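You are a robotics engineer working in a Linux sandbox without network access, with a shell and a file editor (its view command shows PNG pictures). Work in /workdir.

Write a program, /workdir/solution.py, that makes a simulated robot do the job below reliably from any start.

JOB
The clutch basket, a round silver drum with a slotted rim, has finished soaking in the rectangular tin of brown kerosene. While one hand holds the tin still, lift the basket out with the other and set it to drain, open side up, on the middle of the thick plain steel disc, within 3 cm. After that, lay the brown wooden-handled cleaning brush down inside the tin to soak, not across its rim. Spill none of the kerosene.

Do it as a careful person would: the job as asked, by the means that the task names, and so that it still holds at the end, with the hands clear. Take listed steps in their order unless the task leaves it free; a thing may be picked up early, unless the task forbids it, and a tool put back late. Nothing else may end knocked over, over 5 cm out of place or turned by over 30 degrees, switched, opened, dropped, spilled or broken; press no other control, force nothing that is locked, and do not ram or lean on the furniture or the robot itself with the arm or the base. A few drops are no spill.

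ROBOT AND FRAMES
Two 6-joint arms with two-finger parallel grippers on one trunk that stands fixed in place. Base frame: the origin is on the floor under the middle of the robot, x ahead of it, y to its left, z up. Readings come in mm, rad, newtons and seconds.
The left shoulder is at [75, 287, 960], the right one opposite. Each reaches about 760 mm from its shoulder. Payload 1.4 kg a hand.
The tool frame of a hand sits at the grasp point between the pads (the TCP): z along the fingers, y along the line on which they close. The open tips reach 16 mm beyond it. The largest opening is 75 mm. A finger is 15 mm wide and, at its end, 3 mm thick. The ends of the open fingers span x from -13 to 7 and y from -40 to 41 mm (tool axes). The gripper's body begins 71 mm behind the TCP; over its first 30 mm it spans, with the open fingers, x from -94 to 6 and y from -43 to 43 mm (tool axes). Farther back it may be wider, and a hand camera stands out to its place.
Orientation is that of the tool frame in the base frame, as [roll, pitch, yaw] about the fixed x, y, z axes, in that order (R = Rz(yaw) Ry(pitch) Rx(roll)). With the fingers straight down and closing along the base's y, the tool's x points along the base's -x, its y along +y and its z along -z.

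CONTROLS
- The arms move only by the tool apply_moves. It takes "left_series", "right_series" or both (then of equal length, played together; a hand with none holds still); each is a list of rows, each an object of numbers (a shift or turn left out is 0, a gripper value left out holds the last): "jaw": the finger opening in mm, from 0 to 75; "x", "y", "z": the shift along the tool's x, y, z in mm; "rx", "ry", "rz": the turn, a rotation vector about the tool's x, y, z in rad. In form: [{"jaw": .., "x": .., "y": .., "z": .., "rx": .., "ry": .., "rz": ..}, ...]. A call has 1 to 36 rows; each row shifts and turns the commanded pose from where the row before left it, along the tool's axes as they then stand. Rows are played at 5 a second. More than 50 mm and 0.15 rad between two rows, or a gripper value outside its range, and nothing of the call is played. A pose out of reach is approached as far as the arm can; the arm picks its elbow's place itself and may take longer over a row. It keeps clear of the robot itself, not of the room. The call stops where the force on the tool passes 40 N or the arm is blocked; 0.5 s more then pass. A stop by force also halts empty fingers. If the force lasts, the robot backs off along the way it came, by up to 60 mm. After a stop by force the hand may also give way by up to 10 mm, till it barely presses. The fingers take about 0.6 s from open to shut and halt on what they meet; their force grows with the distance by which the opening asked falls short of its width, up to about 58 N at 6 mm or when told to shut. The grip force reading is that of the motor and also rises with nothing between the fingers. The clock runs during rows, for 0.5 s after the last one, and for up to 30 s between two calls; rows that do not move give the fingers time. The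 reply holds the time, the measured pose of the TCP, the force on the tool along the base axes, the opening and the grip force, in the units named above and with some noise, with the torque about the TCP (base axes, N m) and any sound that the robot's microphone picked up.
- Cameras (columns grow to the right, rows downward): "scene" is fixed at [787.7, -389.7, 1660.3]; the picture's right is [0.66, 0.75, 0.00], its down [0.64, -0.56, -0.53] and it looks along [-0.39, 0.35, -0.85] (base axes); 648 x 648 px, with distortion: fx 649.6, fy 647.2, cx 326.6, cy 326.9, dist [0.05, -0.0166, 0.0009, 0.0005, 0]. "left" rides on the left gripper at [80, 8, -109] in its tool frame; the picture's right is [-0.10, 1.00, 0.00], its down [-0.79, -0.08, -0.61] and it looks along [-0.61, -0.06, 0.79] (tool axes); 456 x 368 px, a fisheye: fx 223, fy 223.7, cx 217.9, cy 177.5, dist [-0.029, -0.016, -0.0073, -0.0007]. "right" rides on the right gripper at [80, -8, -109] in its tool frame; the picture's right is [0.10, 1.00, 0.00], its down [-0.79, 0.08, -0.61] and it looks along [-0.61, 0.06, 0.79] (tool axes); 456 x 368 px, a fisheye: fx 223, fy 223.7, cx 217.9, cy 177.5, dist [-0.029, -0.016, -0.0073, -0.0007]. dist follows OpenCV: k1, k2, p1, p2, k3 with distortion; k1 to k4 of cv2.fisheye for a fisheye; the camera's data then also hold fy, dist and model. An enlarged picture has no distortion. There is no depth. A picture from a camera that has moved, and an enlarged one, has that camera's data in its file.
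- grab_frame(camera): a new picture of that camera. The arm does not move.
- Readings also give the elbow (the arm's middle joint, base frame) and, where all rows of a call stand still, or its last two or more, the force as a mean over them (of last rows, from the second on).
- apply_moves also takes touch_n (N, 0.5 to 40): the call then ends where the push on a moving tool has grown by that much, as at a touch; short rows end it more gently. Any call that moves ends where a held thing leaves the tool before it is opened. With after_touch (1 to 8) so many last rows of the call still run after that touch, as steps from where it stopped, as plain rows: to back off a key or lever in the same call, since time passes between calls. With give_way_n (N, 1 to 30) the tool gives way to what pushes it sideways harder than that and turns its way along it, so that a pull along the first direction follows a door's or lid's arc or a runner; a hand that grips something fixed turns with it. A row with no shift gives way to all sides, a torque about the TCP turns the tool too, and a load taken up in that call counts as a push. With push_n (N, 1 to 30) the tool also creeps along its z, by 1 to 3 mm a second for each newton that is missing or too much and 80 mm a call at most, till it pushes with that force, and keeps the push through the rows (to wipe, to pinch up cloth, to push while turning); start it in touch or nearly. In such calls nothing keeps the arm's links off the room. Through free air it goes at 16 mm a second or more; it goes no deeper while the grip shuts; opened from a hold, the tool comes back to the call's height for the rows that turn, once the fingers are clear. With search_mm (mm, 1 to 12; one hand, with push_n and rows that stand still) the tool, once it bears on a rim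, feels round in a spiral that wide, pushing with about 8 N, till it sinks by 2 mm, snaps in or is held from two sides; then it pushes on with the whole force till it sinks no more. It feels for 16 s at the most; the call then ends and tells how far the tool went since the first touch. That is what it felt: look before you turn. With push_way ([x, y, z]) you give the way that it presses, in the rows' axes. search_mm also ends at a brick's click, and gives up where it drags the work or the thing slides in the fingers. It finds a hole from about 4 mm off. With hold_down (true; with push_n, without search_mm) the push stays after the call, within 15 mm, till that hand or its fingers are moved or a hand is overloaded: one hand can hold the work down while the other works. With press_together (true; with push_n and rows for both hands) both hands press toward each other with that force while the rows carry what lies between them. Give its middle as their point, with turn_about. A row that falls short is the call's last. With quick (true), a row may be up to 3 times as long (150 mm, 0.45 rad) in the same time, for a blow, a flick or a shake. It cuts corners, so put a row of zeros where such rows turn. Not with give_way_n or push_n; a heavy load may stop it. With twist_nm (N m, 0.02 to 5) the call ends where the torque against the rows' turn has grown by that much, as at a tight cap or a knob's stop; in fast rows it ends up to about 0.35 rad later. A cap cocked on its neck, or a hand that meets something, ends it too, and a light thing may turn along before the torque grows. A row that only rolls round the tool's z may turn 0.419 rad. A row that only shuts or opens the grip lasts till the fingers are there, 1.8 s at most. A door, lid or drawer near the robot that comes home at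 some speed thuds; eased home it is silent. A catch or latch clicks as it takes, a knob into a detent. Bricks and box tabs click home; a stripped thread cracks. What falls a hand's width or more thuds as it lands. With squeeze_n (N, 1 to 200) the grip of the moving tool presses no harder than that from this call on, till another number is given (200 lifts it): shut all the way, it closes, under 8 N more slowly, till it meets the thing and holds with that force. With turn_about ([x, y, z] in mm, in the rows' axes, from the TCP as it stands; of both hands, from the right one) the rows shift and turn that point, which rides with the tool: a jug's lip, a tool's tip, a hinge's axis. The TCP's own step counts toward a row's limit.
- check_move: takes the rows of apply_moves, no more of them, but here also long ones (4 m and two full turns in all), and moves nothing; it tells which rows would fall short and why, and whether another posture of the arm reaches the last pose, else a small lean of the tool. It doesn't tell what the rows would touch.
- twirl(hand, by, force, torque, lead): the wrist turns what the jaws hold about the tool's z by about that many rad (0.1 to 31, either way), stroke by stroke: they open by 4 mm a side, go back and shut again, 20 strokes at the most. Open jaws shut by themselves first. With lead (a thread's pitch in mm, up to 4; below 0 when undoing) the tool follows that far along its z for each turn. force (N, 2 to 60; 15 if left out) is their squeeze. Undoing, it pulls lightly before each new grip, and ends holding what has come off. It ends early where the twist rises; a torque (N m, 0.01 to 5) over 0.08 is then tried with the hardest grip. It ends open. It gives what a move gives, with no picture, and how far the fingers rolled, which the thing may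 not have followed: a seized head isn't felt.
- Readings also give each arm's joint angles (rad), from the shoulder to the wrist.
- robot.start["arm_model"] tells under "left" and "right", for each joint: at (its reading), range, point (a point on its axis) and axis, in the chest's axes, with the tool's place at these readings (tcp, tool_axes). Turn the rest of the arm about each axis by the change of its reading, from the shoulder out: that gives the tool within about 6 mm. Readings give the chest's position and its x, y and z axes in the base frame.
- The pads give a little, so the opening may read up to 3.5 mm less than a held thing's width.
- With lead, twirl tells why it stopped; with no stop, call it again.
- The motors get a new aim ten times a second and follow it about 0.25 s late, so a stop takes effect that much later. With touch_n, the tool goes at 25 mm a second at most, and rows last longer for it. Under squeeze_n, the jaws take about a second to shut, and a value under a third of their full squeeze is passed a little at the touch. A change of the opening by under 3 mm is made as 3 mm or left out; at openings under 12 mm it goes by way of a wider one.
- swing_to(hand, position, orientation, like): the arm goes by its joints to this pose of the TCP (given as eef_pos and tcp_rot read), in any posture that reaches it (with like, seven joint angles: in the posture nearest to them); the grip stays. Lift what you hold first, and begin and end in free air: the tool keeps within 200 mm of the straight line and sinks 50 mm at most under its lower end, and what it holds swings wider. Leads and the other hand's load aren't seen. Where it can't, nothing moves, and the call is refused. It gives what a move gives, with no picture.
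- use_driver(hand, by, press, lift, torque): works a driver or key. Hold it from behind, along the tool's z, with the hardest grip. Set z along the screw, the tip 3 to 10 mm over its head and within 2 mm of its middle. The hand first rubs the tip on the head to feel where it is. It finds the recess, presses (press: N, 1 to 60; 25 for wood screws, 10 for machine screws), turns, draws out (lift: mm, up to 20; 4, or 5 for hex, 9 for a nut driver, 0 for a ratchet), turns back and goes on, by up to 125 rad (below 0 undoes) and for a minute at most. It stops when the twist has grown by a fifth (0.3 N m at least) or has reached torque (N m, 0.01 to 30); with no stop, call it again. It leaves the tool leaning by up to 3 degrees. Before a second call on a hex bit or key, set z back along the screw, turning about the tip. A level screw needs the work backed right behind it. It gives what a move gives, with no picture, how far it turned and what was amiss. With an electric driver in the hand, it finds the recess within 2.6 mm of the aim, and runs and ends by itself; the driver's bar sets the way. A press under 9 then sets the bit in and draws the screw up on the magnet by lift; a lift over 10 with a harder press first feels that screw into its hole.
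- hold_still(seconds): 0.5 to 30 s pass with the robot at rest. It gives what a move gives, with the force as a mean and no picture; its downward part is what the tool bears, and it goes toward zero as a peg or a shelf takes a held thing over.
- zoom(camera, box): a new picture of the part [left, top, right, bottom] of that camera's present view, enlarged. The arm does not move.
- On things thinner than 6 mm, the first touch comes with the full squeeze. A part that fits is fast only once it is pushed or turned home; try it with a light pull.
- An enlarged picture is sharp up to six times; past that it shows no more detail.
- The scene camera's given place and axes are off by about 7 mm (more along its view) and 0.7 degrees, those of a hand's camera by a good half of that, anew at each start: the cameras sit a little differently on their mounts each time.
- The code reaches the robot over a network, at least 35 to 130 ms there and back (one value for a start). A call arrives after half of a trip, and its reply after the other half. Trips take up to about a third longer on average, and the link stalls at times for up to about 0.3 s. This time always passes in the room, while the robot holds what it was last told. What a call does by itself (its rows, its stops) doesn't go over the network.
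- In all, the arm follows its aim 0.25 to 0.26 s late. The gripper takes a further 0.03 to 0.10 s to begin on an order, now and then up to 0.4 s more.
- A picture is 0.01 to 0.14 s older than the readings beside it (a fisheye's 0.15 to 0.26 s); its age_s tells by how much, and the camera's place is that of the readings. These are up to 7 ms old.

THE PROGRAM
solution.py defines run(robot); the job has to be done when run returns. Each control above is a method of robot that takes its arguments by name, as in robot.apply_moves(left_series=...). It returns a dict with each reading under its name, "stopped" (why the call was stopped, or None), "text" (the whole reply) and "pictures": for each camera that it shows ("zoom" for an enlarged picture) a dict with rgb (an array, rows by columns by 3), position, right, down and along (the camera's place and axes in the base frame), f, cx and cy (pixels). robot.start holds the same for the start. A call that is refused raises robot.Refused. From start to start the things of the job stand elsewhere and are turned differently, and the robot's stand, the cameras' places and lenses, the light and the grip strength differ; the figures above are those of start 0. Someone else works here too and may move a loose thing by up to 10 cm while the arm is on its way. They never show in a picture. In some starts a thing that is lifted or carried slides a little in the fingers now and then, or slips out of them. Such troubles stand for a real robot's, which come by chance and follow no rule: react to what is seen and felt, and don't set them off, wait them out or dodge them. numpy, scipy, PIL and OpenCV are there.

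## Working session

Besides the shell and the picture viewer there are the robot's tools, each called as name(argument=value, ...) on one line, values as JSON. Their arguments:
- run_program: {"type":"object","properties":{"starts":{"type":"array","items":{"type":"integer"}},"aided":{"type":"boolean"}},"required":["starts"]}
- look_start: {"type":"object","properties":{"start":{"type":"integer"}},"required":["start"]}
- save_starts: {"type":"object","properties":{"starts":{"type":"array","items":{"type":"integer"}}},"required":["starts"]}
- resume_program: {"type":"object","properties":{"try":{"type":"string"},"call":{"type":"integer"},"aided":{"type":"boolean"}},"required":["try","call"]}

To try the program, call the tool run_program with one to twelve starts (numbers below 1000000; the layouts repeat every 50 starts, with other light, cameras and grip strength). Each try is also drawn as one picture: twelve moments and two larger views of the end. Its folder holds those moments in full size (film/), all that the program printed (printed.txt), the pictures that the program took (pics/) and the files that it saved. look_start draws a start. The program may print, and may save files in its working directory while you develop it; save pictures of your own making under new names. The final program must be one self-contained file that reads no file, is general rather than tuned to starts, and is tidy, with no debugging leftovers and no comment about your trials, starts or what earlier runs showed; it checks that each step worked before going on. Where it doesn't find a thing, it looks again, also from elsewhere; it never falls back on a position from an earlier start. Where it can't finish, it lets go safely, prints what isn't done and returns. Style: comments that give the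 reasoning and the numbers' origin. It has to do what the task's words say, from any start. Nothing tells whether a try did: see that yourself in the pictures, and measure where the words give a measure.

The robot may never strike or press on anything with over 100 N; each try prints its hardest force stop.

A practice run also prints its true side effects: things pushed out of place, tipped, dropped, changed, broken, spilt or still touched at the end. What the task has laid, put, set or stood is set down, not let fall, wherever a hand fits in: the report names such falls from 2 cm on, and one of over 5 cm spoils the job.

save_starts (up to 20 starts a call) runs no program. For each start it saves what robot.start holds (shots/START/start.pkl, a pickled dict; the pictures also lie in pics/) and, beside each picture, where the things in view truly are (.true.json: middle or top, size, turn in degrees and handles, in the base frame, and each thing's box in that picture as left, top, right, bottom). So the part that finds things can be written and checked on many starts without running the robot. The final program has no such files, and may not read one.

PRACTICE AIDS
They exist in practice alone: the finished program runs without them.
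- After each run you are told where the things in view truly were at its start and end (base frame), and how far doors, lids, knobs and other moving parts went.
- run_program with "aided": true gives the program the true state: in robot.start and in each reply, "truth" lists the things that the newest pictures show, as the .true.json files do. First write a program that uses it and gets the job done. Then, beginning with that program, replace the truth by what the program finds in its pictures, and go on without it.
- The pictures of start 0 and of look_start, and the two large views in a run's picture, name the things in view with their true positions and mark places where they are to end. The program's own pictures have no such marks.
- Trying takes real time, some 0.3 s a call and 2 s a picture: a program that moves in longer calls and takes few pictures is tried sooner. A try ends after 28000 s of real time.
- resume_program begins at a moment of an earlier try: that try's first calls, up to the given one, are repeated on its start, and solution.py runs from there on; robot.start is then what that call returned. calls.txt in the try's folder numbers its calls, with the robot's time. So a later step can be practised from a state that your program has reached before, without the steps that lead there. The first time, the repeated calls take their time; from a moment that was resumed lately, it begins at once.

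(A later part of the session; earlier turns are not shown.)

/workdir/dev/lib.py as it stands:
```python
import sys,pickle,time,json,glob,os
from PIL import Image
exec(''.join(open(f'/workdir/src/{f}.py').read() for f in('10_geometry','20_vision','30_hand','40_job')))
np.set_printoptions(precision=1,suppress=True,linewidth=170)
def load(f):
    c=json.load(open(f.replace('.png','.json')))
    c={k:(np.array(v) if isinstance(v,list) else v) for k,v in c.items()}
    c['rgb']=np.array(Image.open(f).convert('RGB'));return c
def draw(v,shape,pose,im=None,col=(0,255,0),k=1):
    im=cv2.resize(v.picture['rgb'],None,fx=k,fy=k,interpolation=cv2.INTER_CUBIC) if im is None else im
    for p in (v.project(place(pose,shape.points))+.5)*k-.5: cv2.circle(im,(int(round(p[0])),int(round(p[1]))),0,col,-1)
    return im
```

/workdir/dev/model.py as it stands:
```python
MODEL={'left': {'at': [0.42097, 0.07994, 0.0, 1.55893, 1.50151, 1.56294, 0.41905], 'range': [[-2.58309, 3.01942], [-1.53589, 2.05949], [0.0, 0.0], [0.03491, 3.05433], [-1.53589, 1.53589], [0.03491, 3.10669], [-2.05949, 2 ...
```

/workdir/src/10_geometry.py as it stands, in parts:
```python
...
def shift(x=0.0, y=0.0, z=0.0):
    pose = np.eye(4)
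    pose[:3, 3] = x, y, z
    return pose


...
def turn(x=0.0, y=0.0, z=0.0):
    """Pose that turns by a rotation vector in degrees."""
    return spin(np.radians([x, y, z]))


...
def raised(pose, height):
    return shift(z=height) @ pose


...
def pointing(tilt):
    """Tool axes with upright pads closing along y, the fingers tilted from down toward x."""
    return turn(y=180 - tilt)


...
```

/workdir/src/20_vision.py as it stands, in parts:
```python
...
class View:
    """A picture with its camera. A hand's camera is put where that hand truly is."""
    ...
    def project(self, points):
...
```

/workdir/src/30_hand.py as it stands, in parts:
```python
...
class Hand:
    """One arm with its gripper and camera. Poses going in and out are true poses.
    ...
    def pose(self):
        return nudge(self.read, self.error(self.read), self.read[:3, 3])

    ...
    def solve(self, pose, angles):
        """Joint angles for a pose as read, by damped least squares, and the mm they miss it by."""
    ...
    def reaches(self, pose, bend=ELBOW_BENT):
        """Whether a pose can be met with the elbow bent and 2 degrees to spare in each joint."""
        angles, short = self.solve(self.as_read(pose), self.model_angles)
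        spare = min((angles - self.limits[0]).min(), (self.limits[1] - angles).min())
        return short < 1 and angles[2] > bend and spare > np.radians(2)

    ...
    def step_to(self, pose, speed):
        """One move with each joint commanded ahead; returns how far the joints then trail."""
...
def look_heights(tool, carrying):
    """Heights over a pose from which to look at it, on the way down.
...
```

```bash
cd /workdir; cut -c1-190 runs/013_start2/log.txt | head -100
```

```text
  0.0 #0 spot tin scene m0.68 [612.8  10.3 835. ] y0 p-0 r0 hand [ 0.   0.  -5.5  0.   0.   0. ] T[610.0, 20.0, 797.0] y-90.0 s0
  0.0 #1 spot brush scene m0.83 [515.5 234.4 772.5] y-125 p-1 r0 hand [  0.    0.  -10.3   0.    0.    0. ] T[512.0, 241.0, 767.0] y-125.0 s1
  0.0 #2 spot disc scene m0.93 [ 618.8 -336.1  786. ] y-0 p-0 r0 hand [  0.    0.  -11.5   0.    0.    0. ] T[612.0, -326.0, 773.0] y150.0 s0
  0.0 #3 spot basket scene m0.58 [610.2   7.1 806. ] y0 p-0 r0 hand [ 0.   0.  -2.9  0.   0.   0. ] T[610.0, 20.0, 785.0] y-90.0 s0
  6.2 left plan [592.4 115.5 825. ] az0 t28
 10.0 #4 spot tin left m0.62 [612.2  18.9 835. ] y1 p-0 r0 hand [-0.  -3.1 -6.9  1.8  1.6 -1.3] T[610.0, 20.0, 797.0] y-90.0 s0
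 10.0 left plan [590.4 123.8 825. ] az1 t25
 11.4 #5 spot tin left m0.62 [612.5  18.6 835. ] y1 p-0 r0 hand [-0.   0.  -0.7 -0.   0.  -0. ] T[610.0, 20.0, 797.0] y-90.0 s0
 16.0 #6 spot tin left m0.54 [612.4  18.4 835. ] y1 p-0 r0 hand [ 0.   0.  -0.6  0.   0.2  0. ] T[610.0, 20.0, 797.0] y-90.0 s0
 19.1 left lowered [590.6 123.4 825. ] az1 t25 [ 0.3 -1.   1.4  0.   0.   0. ]
 22.8 left grip 3.6
 24.2 right plan [595.1 -50.2 798.6] az-15 t42
 29.0 #7 spot tin right m0.25 [612.9  15.8 835. ] y2 p-0 r0 hand [-0.3  1.   2.   2.3 -1.8 -0.9] T[610.0, 20.0, 797.0] y-90.0 s0
 29.0 #8 spot basket right m0.65 [612.   12.1 806. ] y1 p-0 r0 hand [-0.7 -1.9 -0.3  4.1 -3.2 -0.5] T[610.0, 20.0, 785.0] y-90.0 s0
 31.1 #9 spot tin right m0.30 [612.2  17.  835. ] y2 p-0 r0 hand [ 0.   0.1  0.4  0.  -0.5 -0.1] T[610.0, 20.0, 797.0] y-90.0 s0
 31.1 #10 spot basket right m0.59 [610.4  16.1 806. ] y1 p-0 r0 hand [ 0.1  0.1 -1.6  0.1  0.1  0. ] T[610.0, 20.0, 785.0] y-90.0 s0
 31.1 right plan [627.2 -40.8 798.1] az16 t46
 38.3 right MISS [615.9 -40.8 911.8] az16 t46 [ 1.2  1.8  5.6  0.4 -0.4  0.3] [-0.   0.1 -0.9  0.2 -0.1 -0.1]
 38.3 #11 spot tin right m0.49 [615.4  16.3 835. ] y0 p-0 r0 hand [-0.3  0.1  5.9  0.3 -0.8  0.1] T[610.0, 20.0, 797.0] y-90.0 s0
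 38.3 #12 spot basket right m0.72 [614.6  10.8 806. ] y2 p-0 r0 hand [ 0.2  0.2 -2.7 -0.4  0.3  0. ] T[610.0, 20.0, 785.0] y-90.0 s0
 40.0 right MISS [628.8 -45.9 900. ] az17 t46 [ 0.5  1.1  7.9  0.1 -0.7  0.1] [-0.2  0.5 -0.9  0.2 -0.3 -0.1]
 41.1 #13 spot tin right m0.39 [614.9  15.1 835. ] y1 p-0 r0 hand [ 0.   0.1  2.  -0.2 -0.3  0.1] T[610.0, 20.0, 797.0] y-90.0 s0
 41.1 #14 spot basket right m0.60 [613.4  10.8 806. ] y1 p-0 r0 hand [ 0.1  0.  -1.   0.1  0.4  0. ] T[610.0, 20.0, 785.0] y-90.0 s0
 46.0 right lowered [630.  -46.1 804.1] az16 t46 [ 1.2  0.5  1.4  0.3 -0.   0. ]
 47.1 right touch 3.8 [ 5.9  3.4  3.8  0.9 -2.1  0.2]
 49.9 right grip 5.4
 54.0 right MISS [630.3 -47.8 812.9] az16 t46 [-5.4 -4.  -7.8 -1.1  1.4  0.2] [-0.2 -1.7 -1.1 -0.8  0.2  0.1]
 55.3   ! play the right hand stopped short: stopped in row 3 (right hand): the held thing left the tool; the commanded pose is now the measured one
 55.3   ! move the right hand stopped short: stopped in row 3 (right hand): the held thing left the tool; the commanded pose is now the measured one
 57.8 right release [637.3 -52.7 844.8] az16 t48
 60.6 #15 spot tin right m0.54 [613.5  15.2 835. ] y1 p-0 r0 hand [ 0.1 -0.   3.1  0.2 -0.  -0. ] T[610.0, 20.0, 797.0] y-90.0 s0
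 60.6 #16 spot basket right m0.59 [606.4  -2.6 806. ] y3 p-0 r0 hand [ 0.1  0.1 -2.3 -0.2 -0.  -0.2] T[601.0, 5.0, 785.0] y-89.0 s0
 62.4 right plan [593.9 -60.5 798.1] az-12 t46
 65.6 #17 spot tin right m0.36 [614.1  17.3 835. ] y2 p-0 r0 hand [-0.  -0.1 -0.4  0.2 -0.1 -0. ] T[610.0, 20.0, 797.0] y-90.0 s0
 65.6 #18 spot basket right m0.64 [604.1  -1.  806. ] y3 p-0 r0 hand [ 0.1 -0.1 -3.6 -0.2 -0.1 -0. ] T[601.0, 5.0, 785.0] y-89.0 s0
 70.6 #19 spot tin right m0.24 [611.6  14.8 835. ] y1 p-0 r0 hand [ 0.1  0.1  2.4  0.3 -0.3 -0. ] T[610.0, 20.0, 797.0] y-90.0 s0
 70.6 #20 spot basket right m0.59 [601.   -0.4 806. ] y3 p-0 r0 hand [ 0.2 -0.   0.2  0.3  0.3 -0.1] T[601.0, 5.0, 785.0] y-89.0 s0
 75.2 right lowered [588.5 -58.3 804.1] az-12 t46 [-0.6  0.2  1.1 -0.1  0.  -0.1]
 78.3 right touch -8.7 [ 3.2  1.2 -8.7  0.4 -0.7 -0.2]
 80.8 right grip 5.4
 84.9 right MISS [591.1 -57.4 800.5] az-12 t46 [-1.3 -2.8 -6.3 -0.5  0.7 -0.2] [ 0.4 -2.7 -0.2 -0.3 -0.9 -0.2]
102.0 right MISS [601.5 -53.6 900. ] az-12 t46 [-6.6 -2.8 -3.3 -0.8  1.4  0.1] [ 0.1 -3.2 -1.9 -4.   0.7  1.4]
102.0 right plan [ 608.8 -393.4  813.4] az-12 t47
111.3 right MISS [ 608.8 -393.4  900. ] az-12 t47 [-4.9  1.1 -3.3  0.2  1.4  0. ] [ 0.  -2.1 -2.2 -4.  -1.7  1.5]
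111.3 #21 held basket m0.21 [ 612.4 -334.1  906.3] y3 p-0 r-1 slid [-1.9  1.  -5.9 -1.1 -1.6 -0.1] open 5.4 T[615.0, -334.0, 891.0] y-89.0 s1
111.3 #22 spot disc right m0.83 [ 611.9 -324.5  786. ] y-1 p-0 r0 hand [-0.5 -0.4  8.1  0.7  0.3  0.1] T[612.0, -326.0, 773.0] y150.0 s0
111.3 right plan [ 602.  -381.8  813.4] az-12 t47
116.0 right MISS [ 602.  -381.8  900. ] az-12 t47 [-5.9  0.6 -4.9  0.1  1.7  0.3] [ 0.1 -3.  -1.6 -4.  -1.3  1.6]
116.0 #23 held basket m0.16 [ 603.6 -323.   906.2] y3 p-2 r-1 slid [-2.6  0.9 -4.4 -0.8 -3.4  0. ] open 5.4 T[607.0, -324.0, 881.0] y-90.0 s2
116.0 #24 spot disc right m0.70 [ 611.5 -322.7  786. ] y-1 p-0 r0 hand [ 0.  -0.1  0.6  0.2  0.3 -0. ] T[612.0, -326.0, 773.0] y150.0 s0
119.4   ! lower something is in the way of the right hand
122.2 right MISS [ 591.1 -377.7  900. ] az-12 t44 [-4.6  0.8 -4.8  0.1  1.3  0. ] [ 0.1 -2.9 -1.9 -4.  -1.3  1.6]
122.2 right plan [ 602.  -380.1  813.4] az-12 t47
126.0 right MISS [ 602.  -380.1  900. ] az-12 t47 [-5.6  1.6 -3.4  0.   1.4  0. ] [ 0.  -2.3 -2.2 -4.  -1.4  1.6]
126.0 #25 held basket m0.16 [ 603.3 -320.3  907.4] y3 p-2 r-1 slid [-3.   0.9 -4.6 -0.8 -3.6  0.1] open 5.4 T[607.0, -320.0, 881.0] y-89.0 s1
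126.0 #26 spot disc right m0.72 [ 613.1 -321.9  786. ] y-1 p-0 r0 hand [ 0.7  0.7 -0.   0.2 -0.2 -0.1] T[612.0, -326.0, 773.0] y150.0 s0
134.6 right lowered [ 603.  -379.2  823.4] az-12 t47 [-2.6  1.1 -1.5  0.2  0.7  0.1]
136.0 right touch 5.9 [ 4.8  1.1  5.9  0.2 -1.5  0. ]
138.7 right release [ 607.2 -377.7  818.8] az-12 t48
141.7 #27 spot basket right m0.56 [ 615.7 -319.   829. ] y2 p-0 r0 hand [ 0.1 -0.1 -0.3 -0.6 -0.2  0. ] T[619.0, -321.0, 808.0] y-89.0 s0
147.5 left release [589.8 116.  820.7] az2 t25
149.5 #28 spot tin left m0.62 [611.2  16.3 835. ] y1 p-0 r0 hand [ 0.2  0.1  0.3  0.1 -0.2  0.2] T[610.0, 20.0, 797.0] y-90.0 s0
151.4 left plan [544.1 275.5 776.2] az-95 t37
159.1 #29 spot brush left m0.72 [511.1 246.5 772.5] y-124 p-1 r0 hand [-0.   0.   0.8  0.1  0.2 -0.1] T[512.0, 241.0, 767.0] y-125.0 s1
159.1 left plan [527.9 271.4 776.7] az56 t13
170.3 #30 spot brush left m0.75 [510.2 243.  772.5] y-124 p-1 r0 hand [ 0.1  0.2 -0.5  0.3 -0.2 -0. ] T[512.0, 241.0, 767.0] y-125.0 s1
175.9 #31 spot brush left m0.74 [510.1 240.8 772.5] y-124 p-1 r0 hand [ 0.   0.1 -2.3  0.2 -0.1  0. ] T[512.0, 241.0, 767.0] y-125.0 s1
181.6 left lowered [527.  265.7 782.7] az56 t13 [ 0.7 -0.2 -1.4  0.2 -0.  -0.1]
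184.9 left touch -8.3 [ 1.6 -0.5 -8.3 -0.1 -0.4  0.1]
187.3 left grip 20.2
189.6   ! play the left hand stopped short: stopped in row 6 (left hand): the held thing left the tool; the commanded pose is now the measured one
189.6   ! move the left hand stopped short: stopped in row 6 (left hand): the held thing left the tool; the commanded pose is now the measured one
191.9 left release [521.  274.  851.5] az56 t14
194.4 left MISS [521. 274. 900.] az56 t14 [-0.6  1.9  5.6  0.4 -0.2 -0.3] [-0.1 -0.1 -0.3  0.1  0.   0. ]
194.4 #32 spot brush left m0.74 [505.9 252.6 772.5] y-124 p-1 r0 hand [ 0.  -0.   1.7  0.4 -0.3 -0. ] T[507.0, 251.0, 767.0] y-125.0 s1
197.1 left plan [522.7 277.5 776.7] az56 t13
199.8 #33 spot brush left m0.75 [506.8 254.7 772.5] y-124 p-1 r0 hand [ 0.1  0.  -2.3  0.1 -0.1  0. ] T[507.0, 251.0, 767.0] y-125.0 s1
202.4 #34 spot brush left m0.73 [504.8 252.2 772.5] y-124 p-1 r0 hand [-0.  -0.2  2.8 -0.  -0.   0. ] T[507.0, 251.0, 767.0] y-125.0 s1
205.8 left lowered [521.7 277.1 782.7] az56 t13 [-0.8  0.9 -1.4 -0.1  0.1  0.2]
208.9 left touch -6.8 [-0.8  0.5 -6.8  0.1 -0.  -0.2]
211.4 left grip 20.2
213.6   ! play the left hand stopped short: stopped in row 6 (left hand): the held thing left the tool; the commanded pose is now the measured one
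213.6   ! move the left hand stopped short: stopped in row 6 (left hand): the held thing left the tool; the commanded pose is now the measured one
215.7 left release [515.6 277.5 856.8] az56 t12
217.3 #35 spot brush left m0.74 [498.2 262.6 772.5] y-124 p-1 r0 hand [-0.   0.1 -2.7  0.1 -0.1  0. ] T[498.0, 262.0, 767.0] y-125.0 s1
219.5 left plan [515.2 287.4 776.1] az-94 t42
229.5 #36 spot brush left m0.66 [498.5 270.4 772.5] y-125 p-1 r0 hand [-0.  -0.4  4.7 -0.6  0.  -0. ] T[498.0, 262.0, 767.0] y-125.0 s1
229.5   ! move the left hand does not reach that far
232.4 left plan [515.6 295.1 776.1] az-95 t42
235.0 #37 spot brush left m0.70 [498.4 269.4 772.5] y-125 p-1 r0 hand [ 0.   0.1  1.3  0.  -0.   0. ] T[498.0, 262.0, 767.0] y-125.0 s1
235.0   ! move the left hand does not reach that far
238.1 left plan [515.6 294.1 776.1] az-95 t42
240.8 #38 spot brush left m0.70 [496.6 267.4 772.5] y-125 p-1 r0 hand [-0.  -0.   1.1 -0.   0.1  0. ] T[498.0, 262.0, 767.0] y-125.0 s1
240.8   ! move the left hand does not reach that far
243.9 left plan [519.6 300.1 776.4] az-95 t37
246.4 #39 spot brush left m0.76 [498.8 266.7 772.5] y-125 p-1 r0 hand [-0.1  0.1 -1.3  0.3  0.2 -0. ] T[498.0, 262.0, 767.0] y-125.0 s1
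246.4   ! move the left hand does not reach that far
249.6 left plan [521.8 299.5 776.4] az-95 t37
252.0 #40 spot brush left m0.75 [497.9 266.5 772.5] y-125 p-1 r0 hand [ 0.1  0.   0.7 -0.1  0.1  0. ] T[498.0, 262.0, 767.0] y-125.0 s1
252.0   ! move the left hand does not reach that far
```

View /workdir/runs/013_start2/film.png

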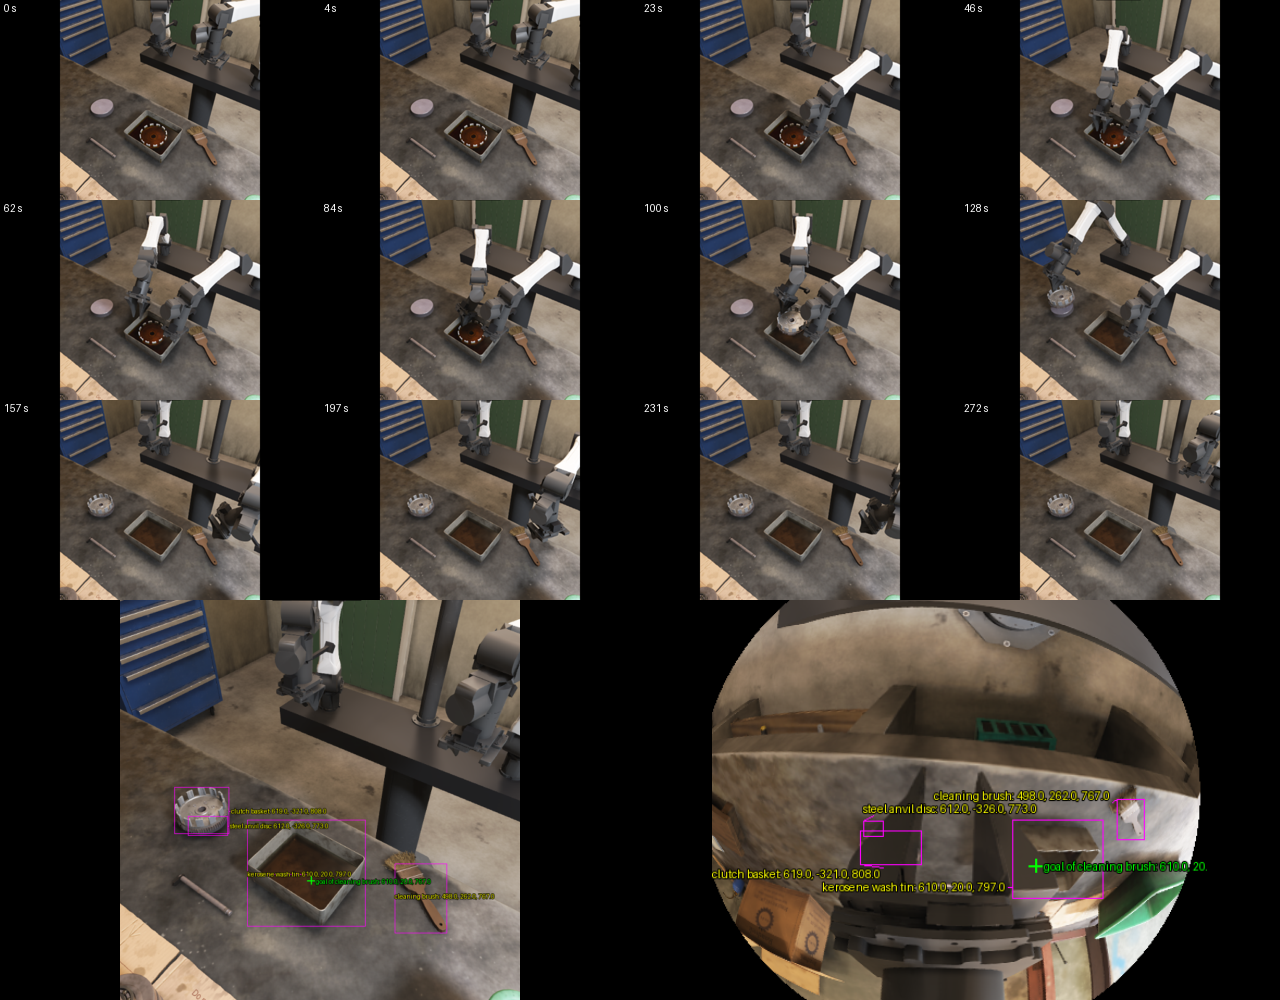

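```bash
cd /workdir; cat > dev/x.py <<'E'
from lib import *
class Rb:
    start=pickle.load(open('shots/2/start.pkl','rb'))
L=Hand(Rb,'left');print(np.degrees(L.limits))
g=shift(515.6,295,776)@turn(z=-95)@pointing(42);print(look_heights(g,None))
for h in(0,40,80,120,160):
    a,s=L.solve(raised(g,h),L.model_angles);print(h,np.degrees(a),s,L.reaches(raised(g,h)))
E
python3 dev/x.py; for s in 17 13; do sed -n '/left release/,$p' runs/013_start$s/log.txt | cut -c1-190; done
```

```text
[[-144.   -84.    17.8  -84.     6.  -114. ]
 [ 169.   114.   171.    84.   174.   114. ]]
[np.float64(126.52766253167272), np.float64(86.52766253167272)]
0 [  -9.    60.    64.9   67.4   49.5 -108.5] 0.04274879435530394 True
40 [  -9.    56.4   62.1   73.7   49.5 -108.5] 0.04298900227208456 True
80 [  -9.    54.1   57.3   80.9   49.5 -108.5] 0.05800908812255693 True
120 [  -9.    53.3   49.3   84.    49.5 -108.5] 29.816450268117134 False
160 [  -9.    56.5   31.1   84.    49.5 -108.5] 109.29830799615415 False
 75.6 left release [543.2 124.1 820.3] az2 t15
 78.5 #13 spot tin left m0.64 [567.   17.4 835. ] y1 p-0 r0 hand [-0.1  0.  -0.8  0.  -0.2 -0.1] T[560.0, 20.0, 797.0] y-90.0 s0
 81.0 left plan [433.3 301.5 776.8] az2 t32
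 83.9 #14 spot brush left m0.68 [463.2 298.7 772.5] y3 p-1 r0 hand [ 0.2  0.1 -0.8  0.2 -0.3  0.3] T[460.0, 300.0, 767.0] y2.0 s1
 88.3 #15 spot brush left m0.71 [462.2 297.5 772.5] y3 p-1 r0 hand [ 0.1  0.1 -0.9  0.  -0.2  0. ] T[460.0, 300.0, 767.0] y2.0 s1
 93.1 left lowered [432.2 295.8 782.8] az3 t32 [ 0.   1.6 -0.6  0.1  0.2 -0.2]
 95.2 left touch -3.5 [ 0.   0.5 -3.5  0.1 -0.1 -0.3]
 98.0 left grip 20.0
101.3 #16 held brush m0.37 [463.7 296.4 899.9] y4 p-2 r-0 slid [ 0.6 -1.3 -0.4 -0.  -0.7  1.4] open 20.0 T[461.0, 296.0, 895.0] y2.0 s1
101.3 left plan [522.6  74.4 856.1] az-55 t20
104.9 #17 held brush m0.33 [532.7  52.9 902.9] y-54 p14 r0 slid [-0.4  2.3 -0.1  3.8  2.5 -0.3] open 20.0 T[532.0, 53.0, 894.0] y-56.0 s14
104.9 #18 spot tin left m0.61 [562.5  16.8 835. ] y1 p-0 r0 hand [ 0.3  0.  -0.1 -0.3 -0.1  0.1] T[560.0, 20.0, 797.0] y-90.0 s0
109.9 left lowered [518.2  71.9 854.1] az-55 t25 [-0.2 -1.1  2.2 -0.2 -0.3 -0. ]
115.2 left lowered [533.   51.8 854.1] az-55 t25 [-0.5  2.9 -2.4  0.4  0.2  0.3]
121.1 left lowered [533.   51.8 805.1] az-55 t25 [-0.8  0.4 -2.7  0.2  0.1 -0.2]
123.4 left release [532.3  52.3 801.8] az-55 t25
126.6 #19 spot tin left m0.63 [562.7  14.8 835. ] y1 p-0 r0 hand [-0.   0.1 -0.1 -0.1 -0.   0. ] T[561.0, 18.0, 797.0] y-90.0 s0
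126.6 #20 spot brush left m0.54 [541.5  40.2 789.6] y-54 p-7 r-0 hand [-0.2  0.3 -2.6  0.2  0.2  0.1] T[546.0, 38.0, 780.0] y-56.0 s7
133.0 cpu 16
 88.9 left release [543.2 173.6 824. ] az-6 t13
 91.7 #18 spot tin left m0.59 [552.   64.8 835. ] y-6 p-0 r0 hand [-0.   0.1 -0.6 -0.1  0.2  0.2] T[560.0, 70.0, 797.0] y-90.0 s0
 93.3 left plan [576.1 514.8 776.4] az77 t35
 99.7 #19 spot brush left m0.48 [529.5 465.7 772.5] y-107 p-1 r0 hand [-0.  -0.3  2.2 -0.1  0.   0. ] T[543.0, 459.0, 767.0] y-102.0 s1
 99.7 left plan [541.6 504.  776.4] az73 t35
103.4 #20 spot brush left m0.56 [532.5 465.1 772.5] y-108 p-1 r0 hand [-0.2  0.   1.9  0.   0.1 -0. ] T[543.0, 459.0, 767.0] y-102.0 s1
105.9 #21 spot brush left m0.52 [533.4 464.9 772.5] y-108 p-1 r0 hand [-0.1  0.  -0.  -0.2  0.1 -0. ] T[543.0, 459.0, 767.0] y-102.0 s1
110.8 left lowered [545.6 503.  782.4] az72 t35 [ 0.1 -0.7 -0.5  0.3  0.   0. ]
111.9 left touch 4.4 [-0.6  0.3  4.4  0.8  0.3 -0.5]
114.6 left grip 20.1
117.9 #22 held brush m0.48 [534.6 462.2 898.7] y-108 p-2 r-0 slid [ 0.3 -2.3  6.7 -0.8  0.9 -0.5] open 20.1 T[543.0, 458.0, 886.0] y-102.0 s1
117.9 left plan [596.4  -5.6 859.8] az-61 t47
126.0 #23 held brush m0.54 [576.6  28.3 904.4] y118 p10 r-0 slid [ 0.3 -0.2  0.   0.3 -0.2  0.1] open 20.1 T[568.0, 28.0, 892.0] y125.0 s9
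126.0 #24 spot tin left m0.28 [572.   50.7 835. ] y-93 p-0 r0 hand [-0.  -0.1  0.4 -0.2  0.1  0.1] T[560.0, 70.0, 797.0] y-90.0 s0
127.7 #25 spot tin scene m0.43 [576.2  73.6 835. ] y-1 p-0 r0 hand [ 0.   0.  -0.6  0.  -0.  -0. ] T[560.0, 70.0, 797.0] y-90.0 s0
127.7 left plan [626.8   8.1 859.9] az-56 t47
131.4 #26 held brush m0.55 [594.6  39.1 902. ] y124 p11 r-0 slid [-0.1 -0.3  0.2 -0.2 -0.6  0.4] open 20.1 T[586.0, 37.0, 890.0] y131.0 s10
131.4 #27 spot tin left m0.18 [589.7  75.5 835. ] y-4 p-0 r0 hand [ 0.1  0.  -0.6 -0.  -0.1  0. ] T[560.0, 70.0, 797.0] y-90.0 s0
133.1 #28 spot tin scene m0.46 [576.3  73.1 835. ] y-1 p-0 r0 hand [ 0.   0.  -1.2  0.  -0.  -0. ] T[560.0, 70.0, 797.0] y-90.0 s0
133.1 left plan [464.9 440.9 776.9] az110 t37
138.2 left MISS [542.1 223.7 908.2] az27 t48 [-2.8  2.4 -6.5  0.7  1.3 -0.1] [-0.1 -0.2 -0.5  0.1  0.2  0.3]
148.5 left lowered [464.9 440.9 786.9] az110 t37 [-0.1  0.4 -0.7 -0.3 -0.2  0.2]
149.7 left touch 4.5 [ 1.5 -0.5  4.5 -0.2 -0.4  0.1]
152.0 left release [468.5 440.7 782.5] az110 t37
155.5 #29 spot brush left m0.47 [473.9 398.7 772.5] y-70 p-1 r0 hand [ 0.  -0.1 -1.4 -0.  -0.  -0. ] T[490.0, 405.0, 767.0] y-66.0 s1
157.4 left plan [463.4 426.9 776.8] az-70 t32
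167.0 #30 spot brush left m0.67 [498.7 399.2 772.5] y-71 p-1 r0 hand [ 0.1 -0.2 -5.9  0.3  0.5  0.1] T[490.0, 405.0, 767.0] y-66.0 s1
167.0 left plan [489.  427.7 776.8] az-71 t32
169.6 #31 spot brush left m0.69 [499.1 400.8 772.5] y-71 p-1 r0 hand [-0.  -0.1 -2.8  0.1  0.1 -0. ] T[490.0, 405.0, 767.0] y-66.0 s1
172.2 #32 spot brush left m0.67 [495.7 404.6 772.5] y-71 p-1 r0 hand [ 0.2 -0.2  0.9  0.1  0.1 -0. ] T[490.0, 405.0, 767.0] y-66.0 s1
176.9 left lowered [485.8 433.  782.8] az-71 t32 [-0.4  1.2 -2.4 -0.  -0.2 -0. ]
179.0 left touch -4.5 [-0.1  0.7 -4.5  0.  -0.3 -0.1]
181.4 left grip 20.2
184.9 #33 held brush m0.31 [497.6 405.1 896.4] y-71 p2 r1 slid [ 0.  -0.4 -4.6  2.2  0.7 -0.2] open 20.2 T[496.0, 407.0, 896.0] y-66.0 s1
184.9 left plan [532.2 131.6 857.9] az-56 t23
189.6 #34 held brush m0.30 [551.2 105.9 906.4] y-56 p7 r0 slid [ 0.1 -0.7  3.  -2.3 -1.7  0. ] open 20.2 T[548.0, 113.0, 903.0] y-50.0 s8
189.6 #35 spot tin left m0.48 [560.1  62.  835. ] y-6 p-0 r0 hand [ 0.1 -0.1 -0.2  0.1  0.  -0.1] T[560.0, 70.0, 797.0] y-90.0 s0
189.6 left plan [521.7 124.7 856.4] az-61 t21
191.5 #36 held brush m0.33 [536.2  99.2 902.2] y-61 p10 r-0 slid [-0.   0.5  0.7  0.2 -0.1  0. ] open 20.2 T[533.0, 106.0, 899.0] y-55.0 s11
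191.5 #37 spot tin left m0.52 [559.8  60.5 835. ] y-6 p-0 r0 hand [ 0.   0.1 -1.3  0.2  0.1  0. ] T[560.0, 70.0, 797.0] y-90.0 s0
195.7 left lowered [521.6 122.8 855.6] az-61 t21 [ 0.2 -0.3 -0.6  0.  -0.2 -0.1]
197.1 left lowered [533.5 100.9 855.6] az-61 t21 [-1.6  1.2 -1.9  0.2 -0.  -0.5]
203.8 left lowered [533.5 100.9 806.6] az-61 t21 [-1.6  2.4 -1.5  0.5  0.5  0.2]
206.3 left release [532.2 104.5 805.4] az-61 t20
207.8 left MISS [532.2 104.5 845.4] az-61 t20 [-0.8  1.2 -7.4  0.3  0.9 -0. ] [-0.1 -0.5 -0.4 -0.  -0.2 -0.2]
209.4 #38 spot tin left m0.50 [563.6  61.6 835. ] y-6 p-0 r0 hand [-0.1 -0.1  1.3 -0.1 -0.4  0.1] T[560.0, 70.0, 797.0] y-90.0 s0
209.4 #39 spot brush left m0.57 [547.   84.  788.2] y-62 p-7 r-0 hand [-0.1 -0.4 -1.2 -0.2  0.   0.1] T[544.0, 88.0, 781.0] y-56.0 s6
215.3 left MISS [ 280.  220. 1010.] az-0 t0 [ 1.2 -1.7  6.3 -0.6 -0.6 -0.3] [-0.2  0.4 -0.1  0.8  0.2 -0. ]
215.3 cpu 31
```

```bash
cd /workdir; grep -n " 18[0-9]\.[0-9] s" runs/013_start2/calls.txt; cat dev/model.py; cat > dev/exp5.py <<'E'

import pickle
np.set_printoptions(precision=1,suppress=True,linewidth=170)
def run(robot):
    robot.start.setdefault('arm_model',MODEL)
    L=Hand(robot,'left');p=L.pose
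    for h in(0,10,20,30,40,50,60,80,100,120):
        try: L.step_to(raised(p,h),60)
        except Trouble as e: print(e)
        r=robot.grab_frame(camera='scene');T={t['name'].split()[-1]:t for t in r['truth']}['brush']
        print(h,L.pose[:3,3],L.opening,T['centre'],T['tilt'])
        if h in(0,30,50):
            c=View(r['pictures']['scene']).project(np.array(T['centre']));robot.zoom(camera='scene',box=[int(c[0]-70),int(c[1]-70),int(c[0]+70),int(c[1]+70)])
E
```

```text
139:139 180.7 s apply_moves
140:140 181.6 s apply_moves
141:141 183.0 s apply_moves
142:142 184.0 s apply_moves
143:143 184.9 s apply_moves
144:144 186.1 s apply_moves
145:145 187.3 s apply_moves
146:146 189.6 s apply_moves

MODEL={'left': {'at': [0.42097, 0.07994, 0.0, 1.55893, 1.50151, 1.56294, 0.41905], 'range': [[-2.58309, 3.01942], [-1.53589, 2.05949], [0.0, 0.0], [0.03491, 3.05433], [-1.53589, 1.53589], [0.03491, 3.10669], [-2.05949, 2.05949]], 'point': [[60.0, 300.0, -40.9], [78.2, 291.8, 0.0], [78.2, 291.8, 0.0], [97.5, 283.2, 263.2], [324.3, 181.7, 306.3], [360.4, 165.5, 232.4], [324.3, 181.4, 197.0]], 'axis': [[0.0, 0.0, -1.0], [0.4086, 0.9127, 0.0], [0.0, 0.0, 0.0], [0.4086, 0.9127, 0.0], [0.4086, 0.9127, 0.0], [0.9127, -0.4086, 0.0011], [0.0022, 0.0076, 1.0]], 'slides': [False, False, False, False, False, False, False], 'tcp': [280.0, 180.5, 66.1], 'tool_axes': [[-1.0, 0.0019, 0.0022], [0.0019, 1.0, -0.0076], [-0.0022, -0.0076, -1.0]]}, 'right': {'at': [-0.00401, 0.46688, 0.0, 1.62804, 1.04423, 1.56451, -0.00506], 'range': [[-2.58309, 3.01942], [-1.53589, 2.05949], [0.0, 0.0], [0.03491, 3.05433], [-1.53589, 1.53589], [0.03491, 3.10669], [-2.05949, 2.05949]], 'point': [[60.0, -300.0, -40.9], [80.0, -300.1, 0.0], [80.0, -300.1, 0.0], [198.8, -300.5, 235.7], [441.0, -301.5, 165.1], [480.6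, -301.7, 91.2], [441.2, -301.3, 55.8]], 'axis': [[0.0, 0.0, 1.0], [0.0041, 1.0, 0.0], [0.0, 0.0, 0.0], [0.0041, 1.0, 0.0], [0.0041, 1.0, 0.0], [-1.0, 0.0041, -0.0024], [0.0024, 0.0063, -1.0]], 'slides': [False, False, False, False, False, False, False], 'tcp': [397.5, -300.5, -75.3], 'tool_axes': [[-1.0, -0.0009, -0.0024], [-0.0009, 1.0, 0.0063], [0.0024, 0.0063, -1.0]]}}
```

```bash
cd /workdir && ls && ls dev src runs | head -100 && wc -l src/*.py && cat src/10_geometry.py
```

```text
__pycache__
dev
pics
runs
shots
solution.py
src
start0
dev:
a.png
b.png
ba.py
base.py
build.sh
edit.py
exp1.py
exp2.py
exp3.py
exp4.py
exp5.py
fit.py
geo.py
kin.py
lag.py
lib.py
m0.png
m18.png
m27.png
m36.png
m9.png
model.py
mont.py
o1.txt
o2.txt
plan.py
plan2.py
show.py
src_v1
src_v2
sweep.py
sweep26.pkl
sweep5.pkl
sweep8.pkl
t_plan.py
t_rec.py
t_scene.py
tab.py
wrap.py
x.py

runs:
002_start1
004_start0
005_start0
005_start17
005_start4
005_start9
006_start17
007_start17
007_start4
007_start9
008_start1
008_start4
009_start26
009_start5
009_start8
010_start4
011_start4
012_start17
013_start1
013_start13
013_start17
013_start2

src:
10_geometry.py
20_vision.py
30_hand.py
40_job.py
  132 src/10_geometry.py
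  331 src/20_vision.py
  291 src/30_hand.py
  430 src/40_job.py
 1184 total
import contextlib
import functools
import itertools
from collections import namedtuple

import cv2
import numpy as np
from scipy.linalg import block_diag
from scipy.spatial.transform import Rotation

# Sizes of the things in mm, measured on enlarged pictures. A thing's pose is a 4 x 4 matrix
# in the base frame, with its origin in the middle of its top.
BENCH_Z = 760.0
TIN_HALF = np.array([85.3, 105.3])      # to the middle of the rolled rim; the long side is y
TIN_HEIGHT = 75.0
TIN_FLOOR = 3.0                         # inner floor above the bench
KEROSENE_DEPTH = 38.0                   # at most: the tips of the basket's rim stand out of it
BASKET_HEIGHT = 43.0
BASKET_RADIUS = 67.0                    # of the gear ring at its foot
TAB_RADII = (57.0, 61.5)                # the slotted rim: twelve tabs, 17 degrees wide
TAB_ANGLES = np.arange(15, 360, 30)
TAB_HEIGHT = 24.0                       # above the basket's floor
DISC_RADIUS = 59.0
DISC_HEIGHT = 26.0
BRUSH_HEIGHT = 12.5                     # of the handle's top, lying on the bench
HANDLE_THICKNESS = 11.0
# Half-width along the handle up to the ferrule, and along the ferrule; x points to the bristles.
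HANDLE_PROFILE = np.array([[-86, 0], [-86, 3.9], [-81.5, 8.5], [-65.7, 10.8], [-32.8, 10.7],
                           [-1.4, 7.7], [13.9, 10.6], [24.9, 22.5], [34.9, 26.6], [45.4, 26.3]])
FERRULE_PROFILE = np.array([[46, 27], [79, 27]])
# With the splayed bristles, as far out as they are stiff enough to catch on a wall.
BRUSH_OUTLINE = np.array([(x, side * y, 0) for side in (-1, 1)
                          for x, y in (*HANDLE_PROFILE, (118, 37))])

WORK_AREA = ((280, 800), (-600, 600))   # x and y of the part of the bench that the arms reach
CLEAR_Z = 900.0                         # a basket held at this height passes 25 mm over the tin


class Trouble(Exception):
    """A step cannot be finished."""


class OutOfReach(Trouble):
    """None of the planned poses can be reached."""


# ---------------------------------------------------------------------------------- poses

def shift(x=0.0, y=0.0, z=0.0):
    pose = np.eye(4)
    pose[:3, 3] = x, y, z
    return pose


def spin(vector):
    """Pose that turns by a rotation vector (rad)."""
    pose = np.eye(4)
    pose[:3, :3] = cv2.Rodrigues(np.asarray(vector, float))[0]
    return pose


def turn(x=0.0, y=0.0, z=0.0):
    """Pose that turns by a rotation vector in degrees."""
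    return spin(np.radians([x, y, z]))


def inverse(pose):
    return np.linalg.inv(pose)


def place(pose, points):
    return np.asarray(points, float) @ pose[:3, :3].T + pose[:3, 3]


def nudge(pose, step, pivot):
    """The pose turned by step[3:] about the pivot and shifted by step[:3], in base axes."""
    return shift(*(pivot + step[:3])) @ spin(step[3:]) @ shift(*-pivot) @ pose


def difference(a, b):
    """Shift (mm) and turn (rad) in base axes that take pose a to pose b."""
    return np.r_[b[:3, 3] - a[:3, 3], Rotation.from_matrix(b[:3, :3] @ a[:3, :3].T).as_rotvec()]


def between(a, b, part):
    return nudge(a, difference(a, b) * part, a[:3, 3])


def apart(a, b):
    """Level distance between two poses."""
    return np.linalg.norm(a[:2, 3] - b[:2, 3])


def heading(pose):
    return np.degrees(np.arctan2(pose[1, 0], pose[0, 0]))


def angle(a, b):
    """Degrees by which two poses are turned against each other."""
    return np.degrees(np.linalg.norm(difference(a, b)[3:]))


def raised(pose, height):
    return shift(z=height) @ pose


def around(pose, reach):
    return [(middle - reach, middle + reach) for middle in pose[:2, 3]]


def pointing(tilt):
    """Tool axes with upright pads closing along y, the fingers tilted from down toward x."""
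    return turn(y=180 - tilt)


def azimuth(tool):
    """The way that a hand faces, in degrees left of straight ahead."""
    return np.degrees(np.arctan2(-tool[0, 1], tool[1, 1]))


def beside_tin(tin, points):
    """Level distance of points from the tin's wall (below 0 inside), and height over its rim."""
    local = place(inverse(tin), points)
    over = np.abs(local[..., :2]) - TIN_HALF
    return np.linalg.norm(np.maximum(over, 0), axis=-1) + np.minimum(over.max(-1), 0), local[..., 2]


def tin_gap(tin, points):
    """Distance of points from the tin's walls."""
    level, height = beside_tin(tin, points)
    return np.hypot(level, np.maximum(height, 0))
```

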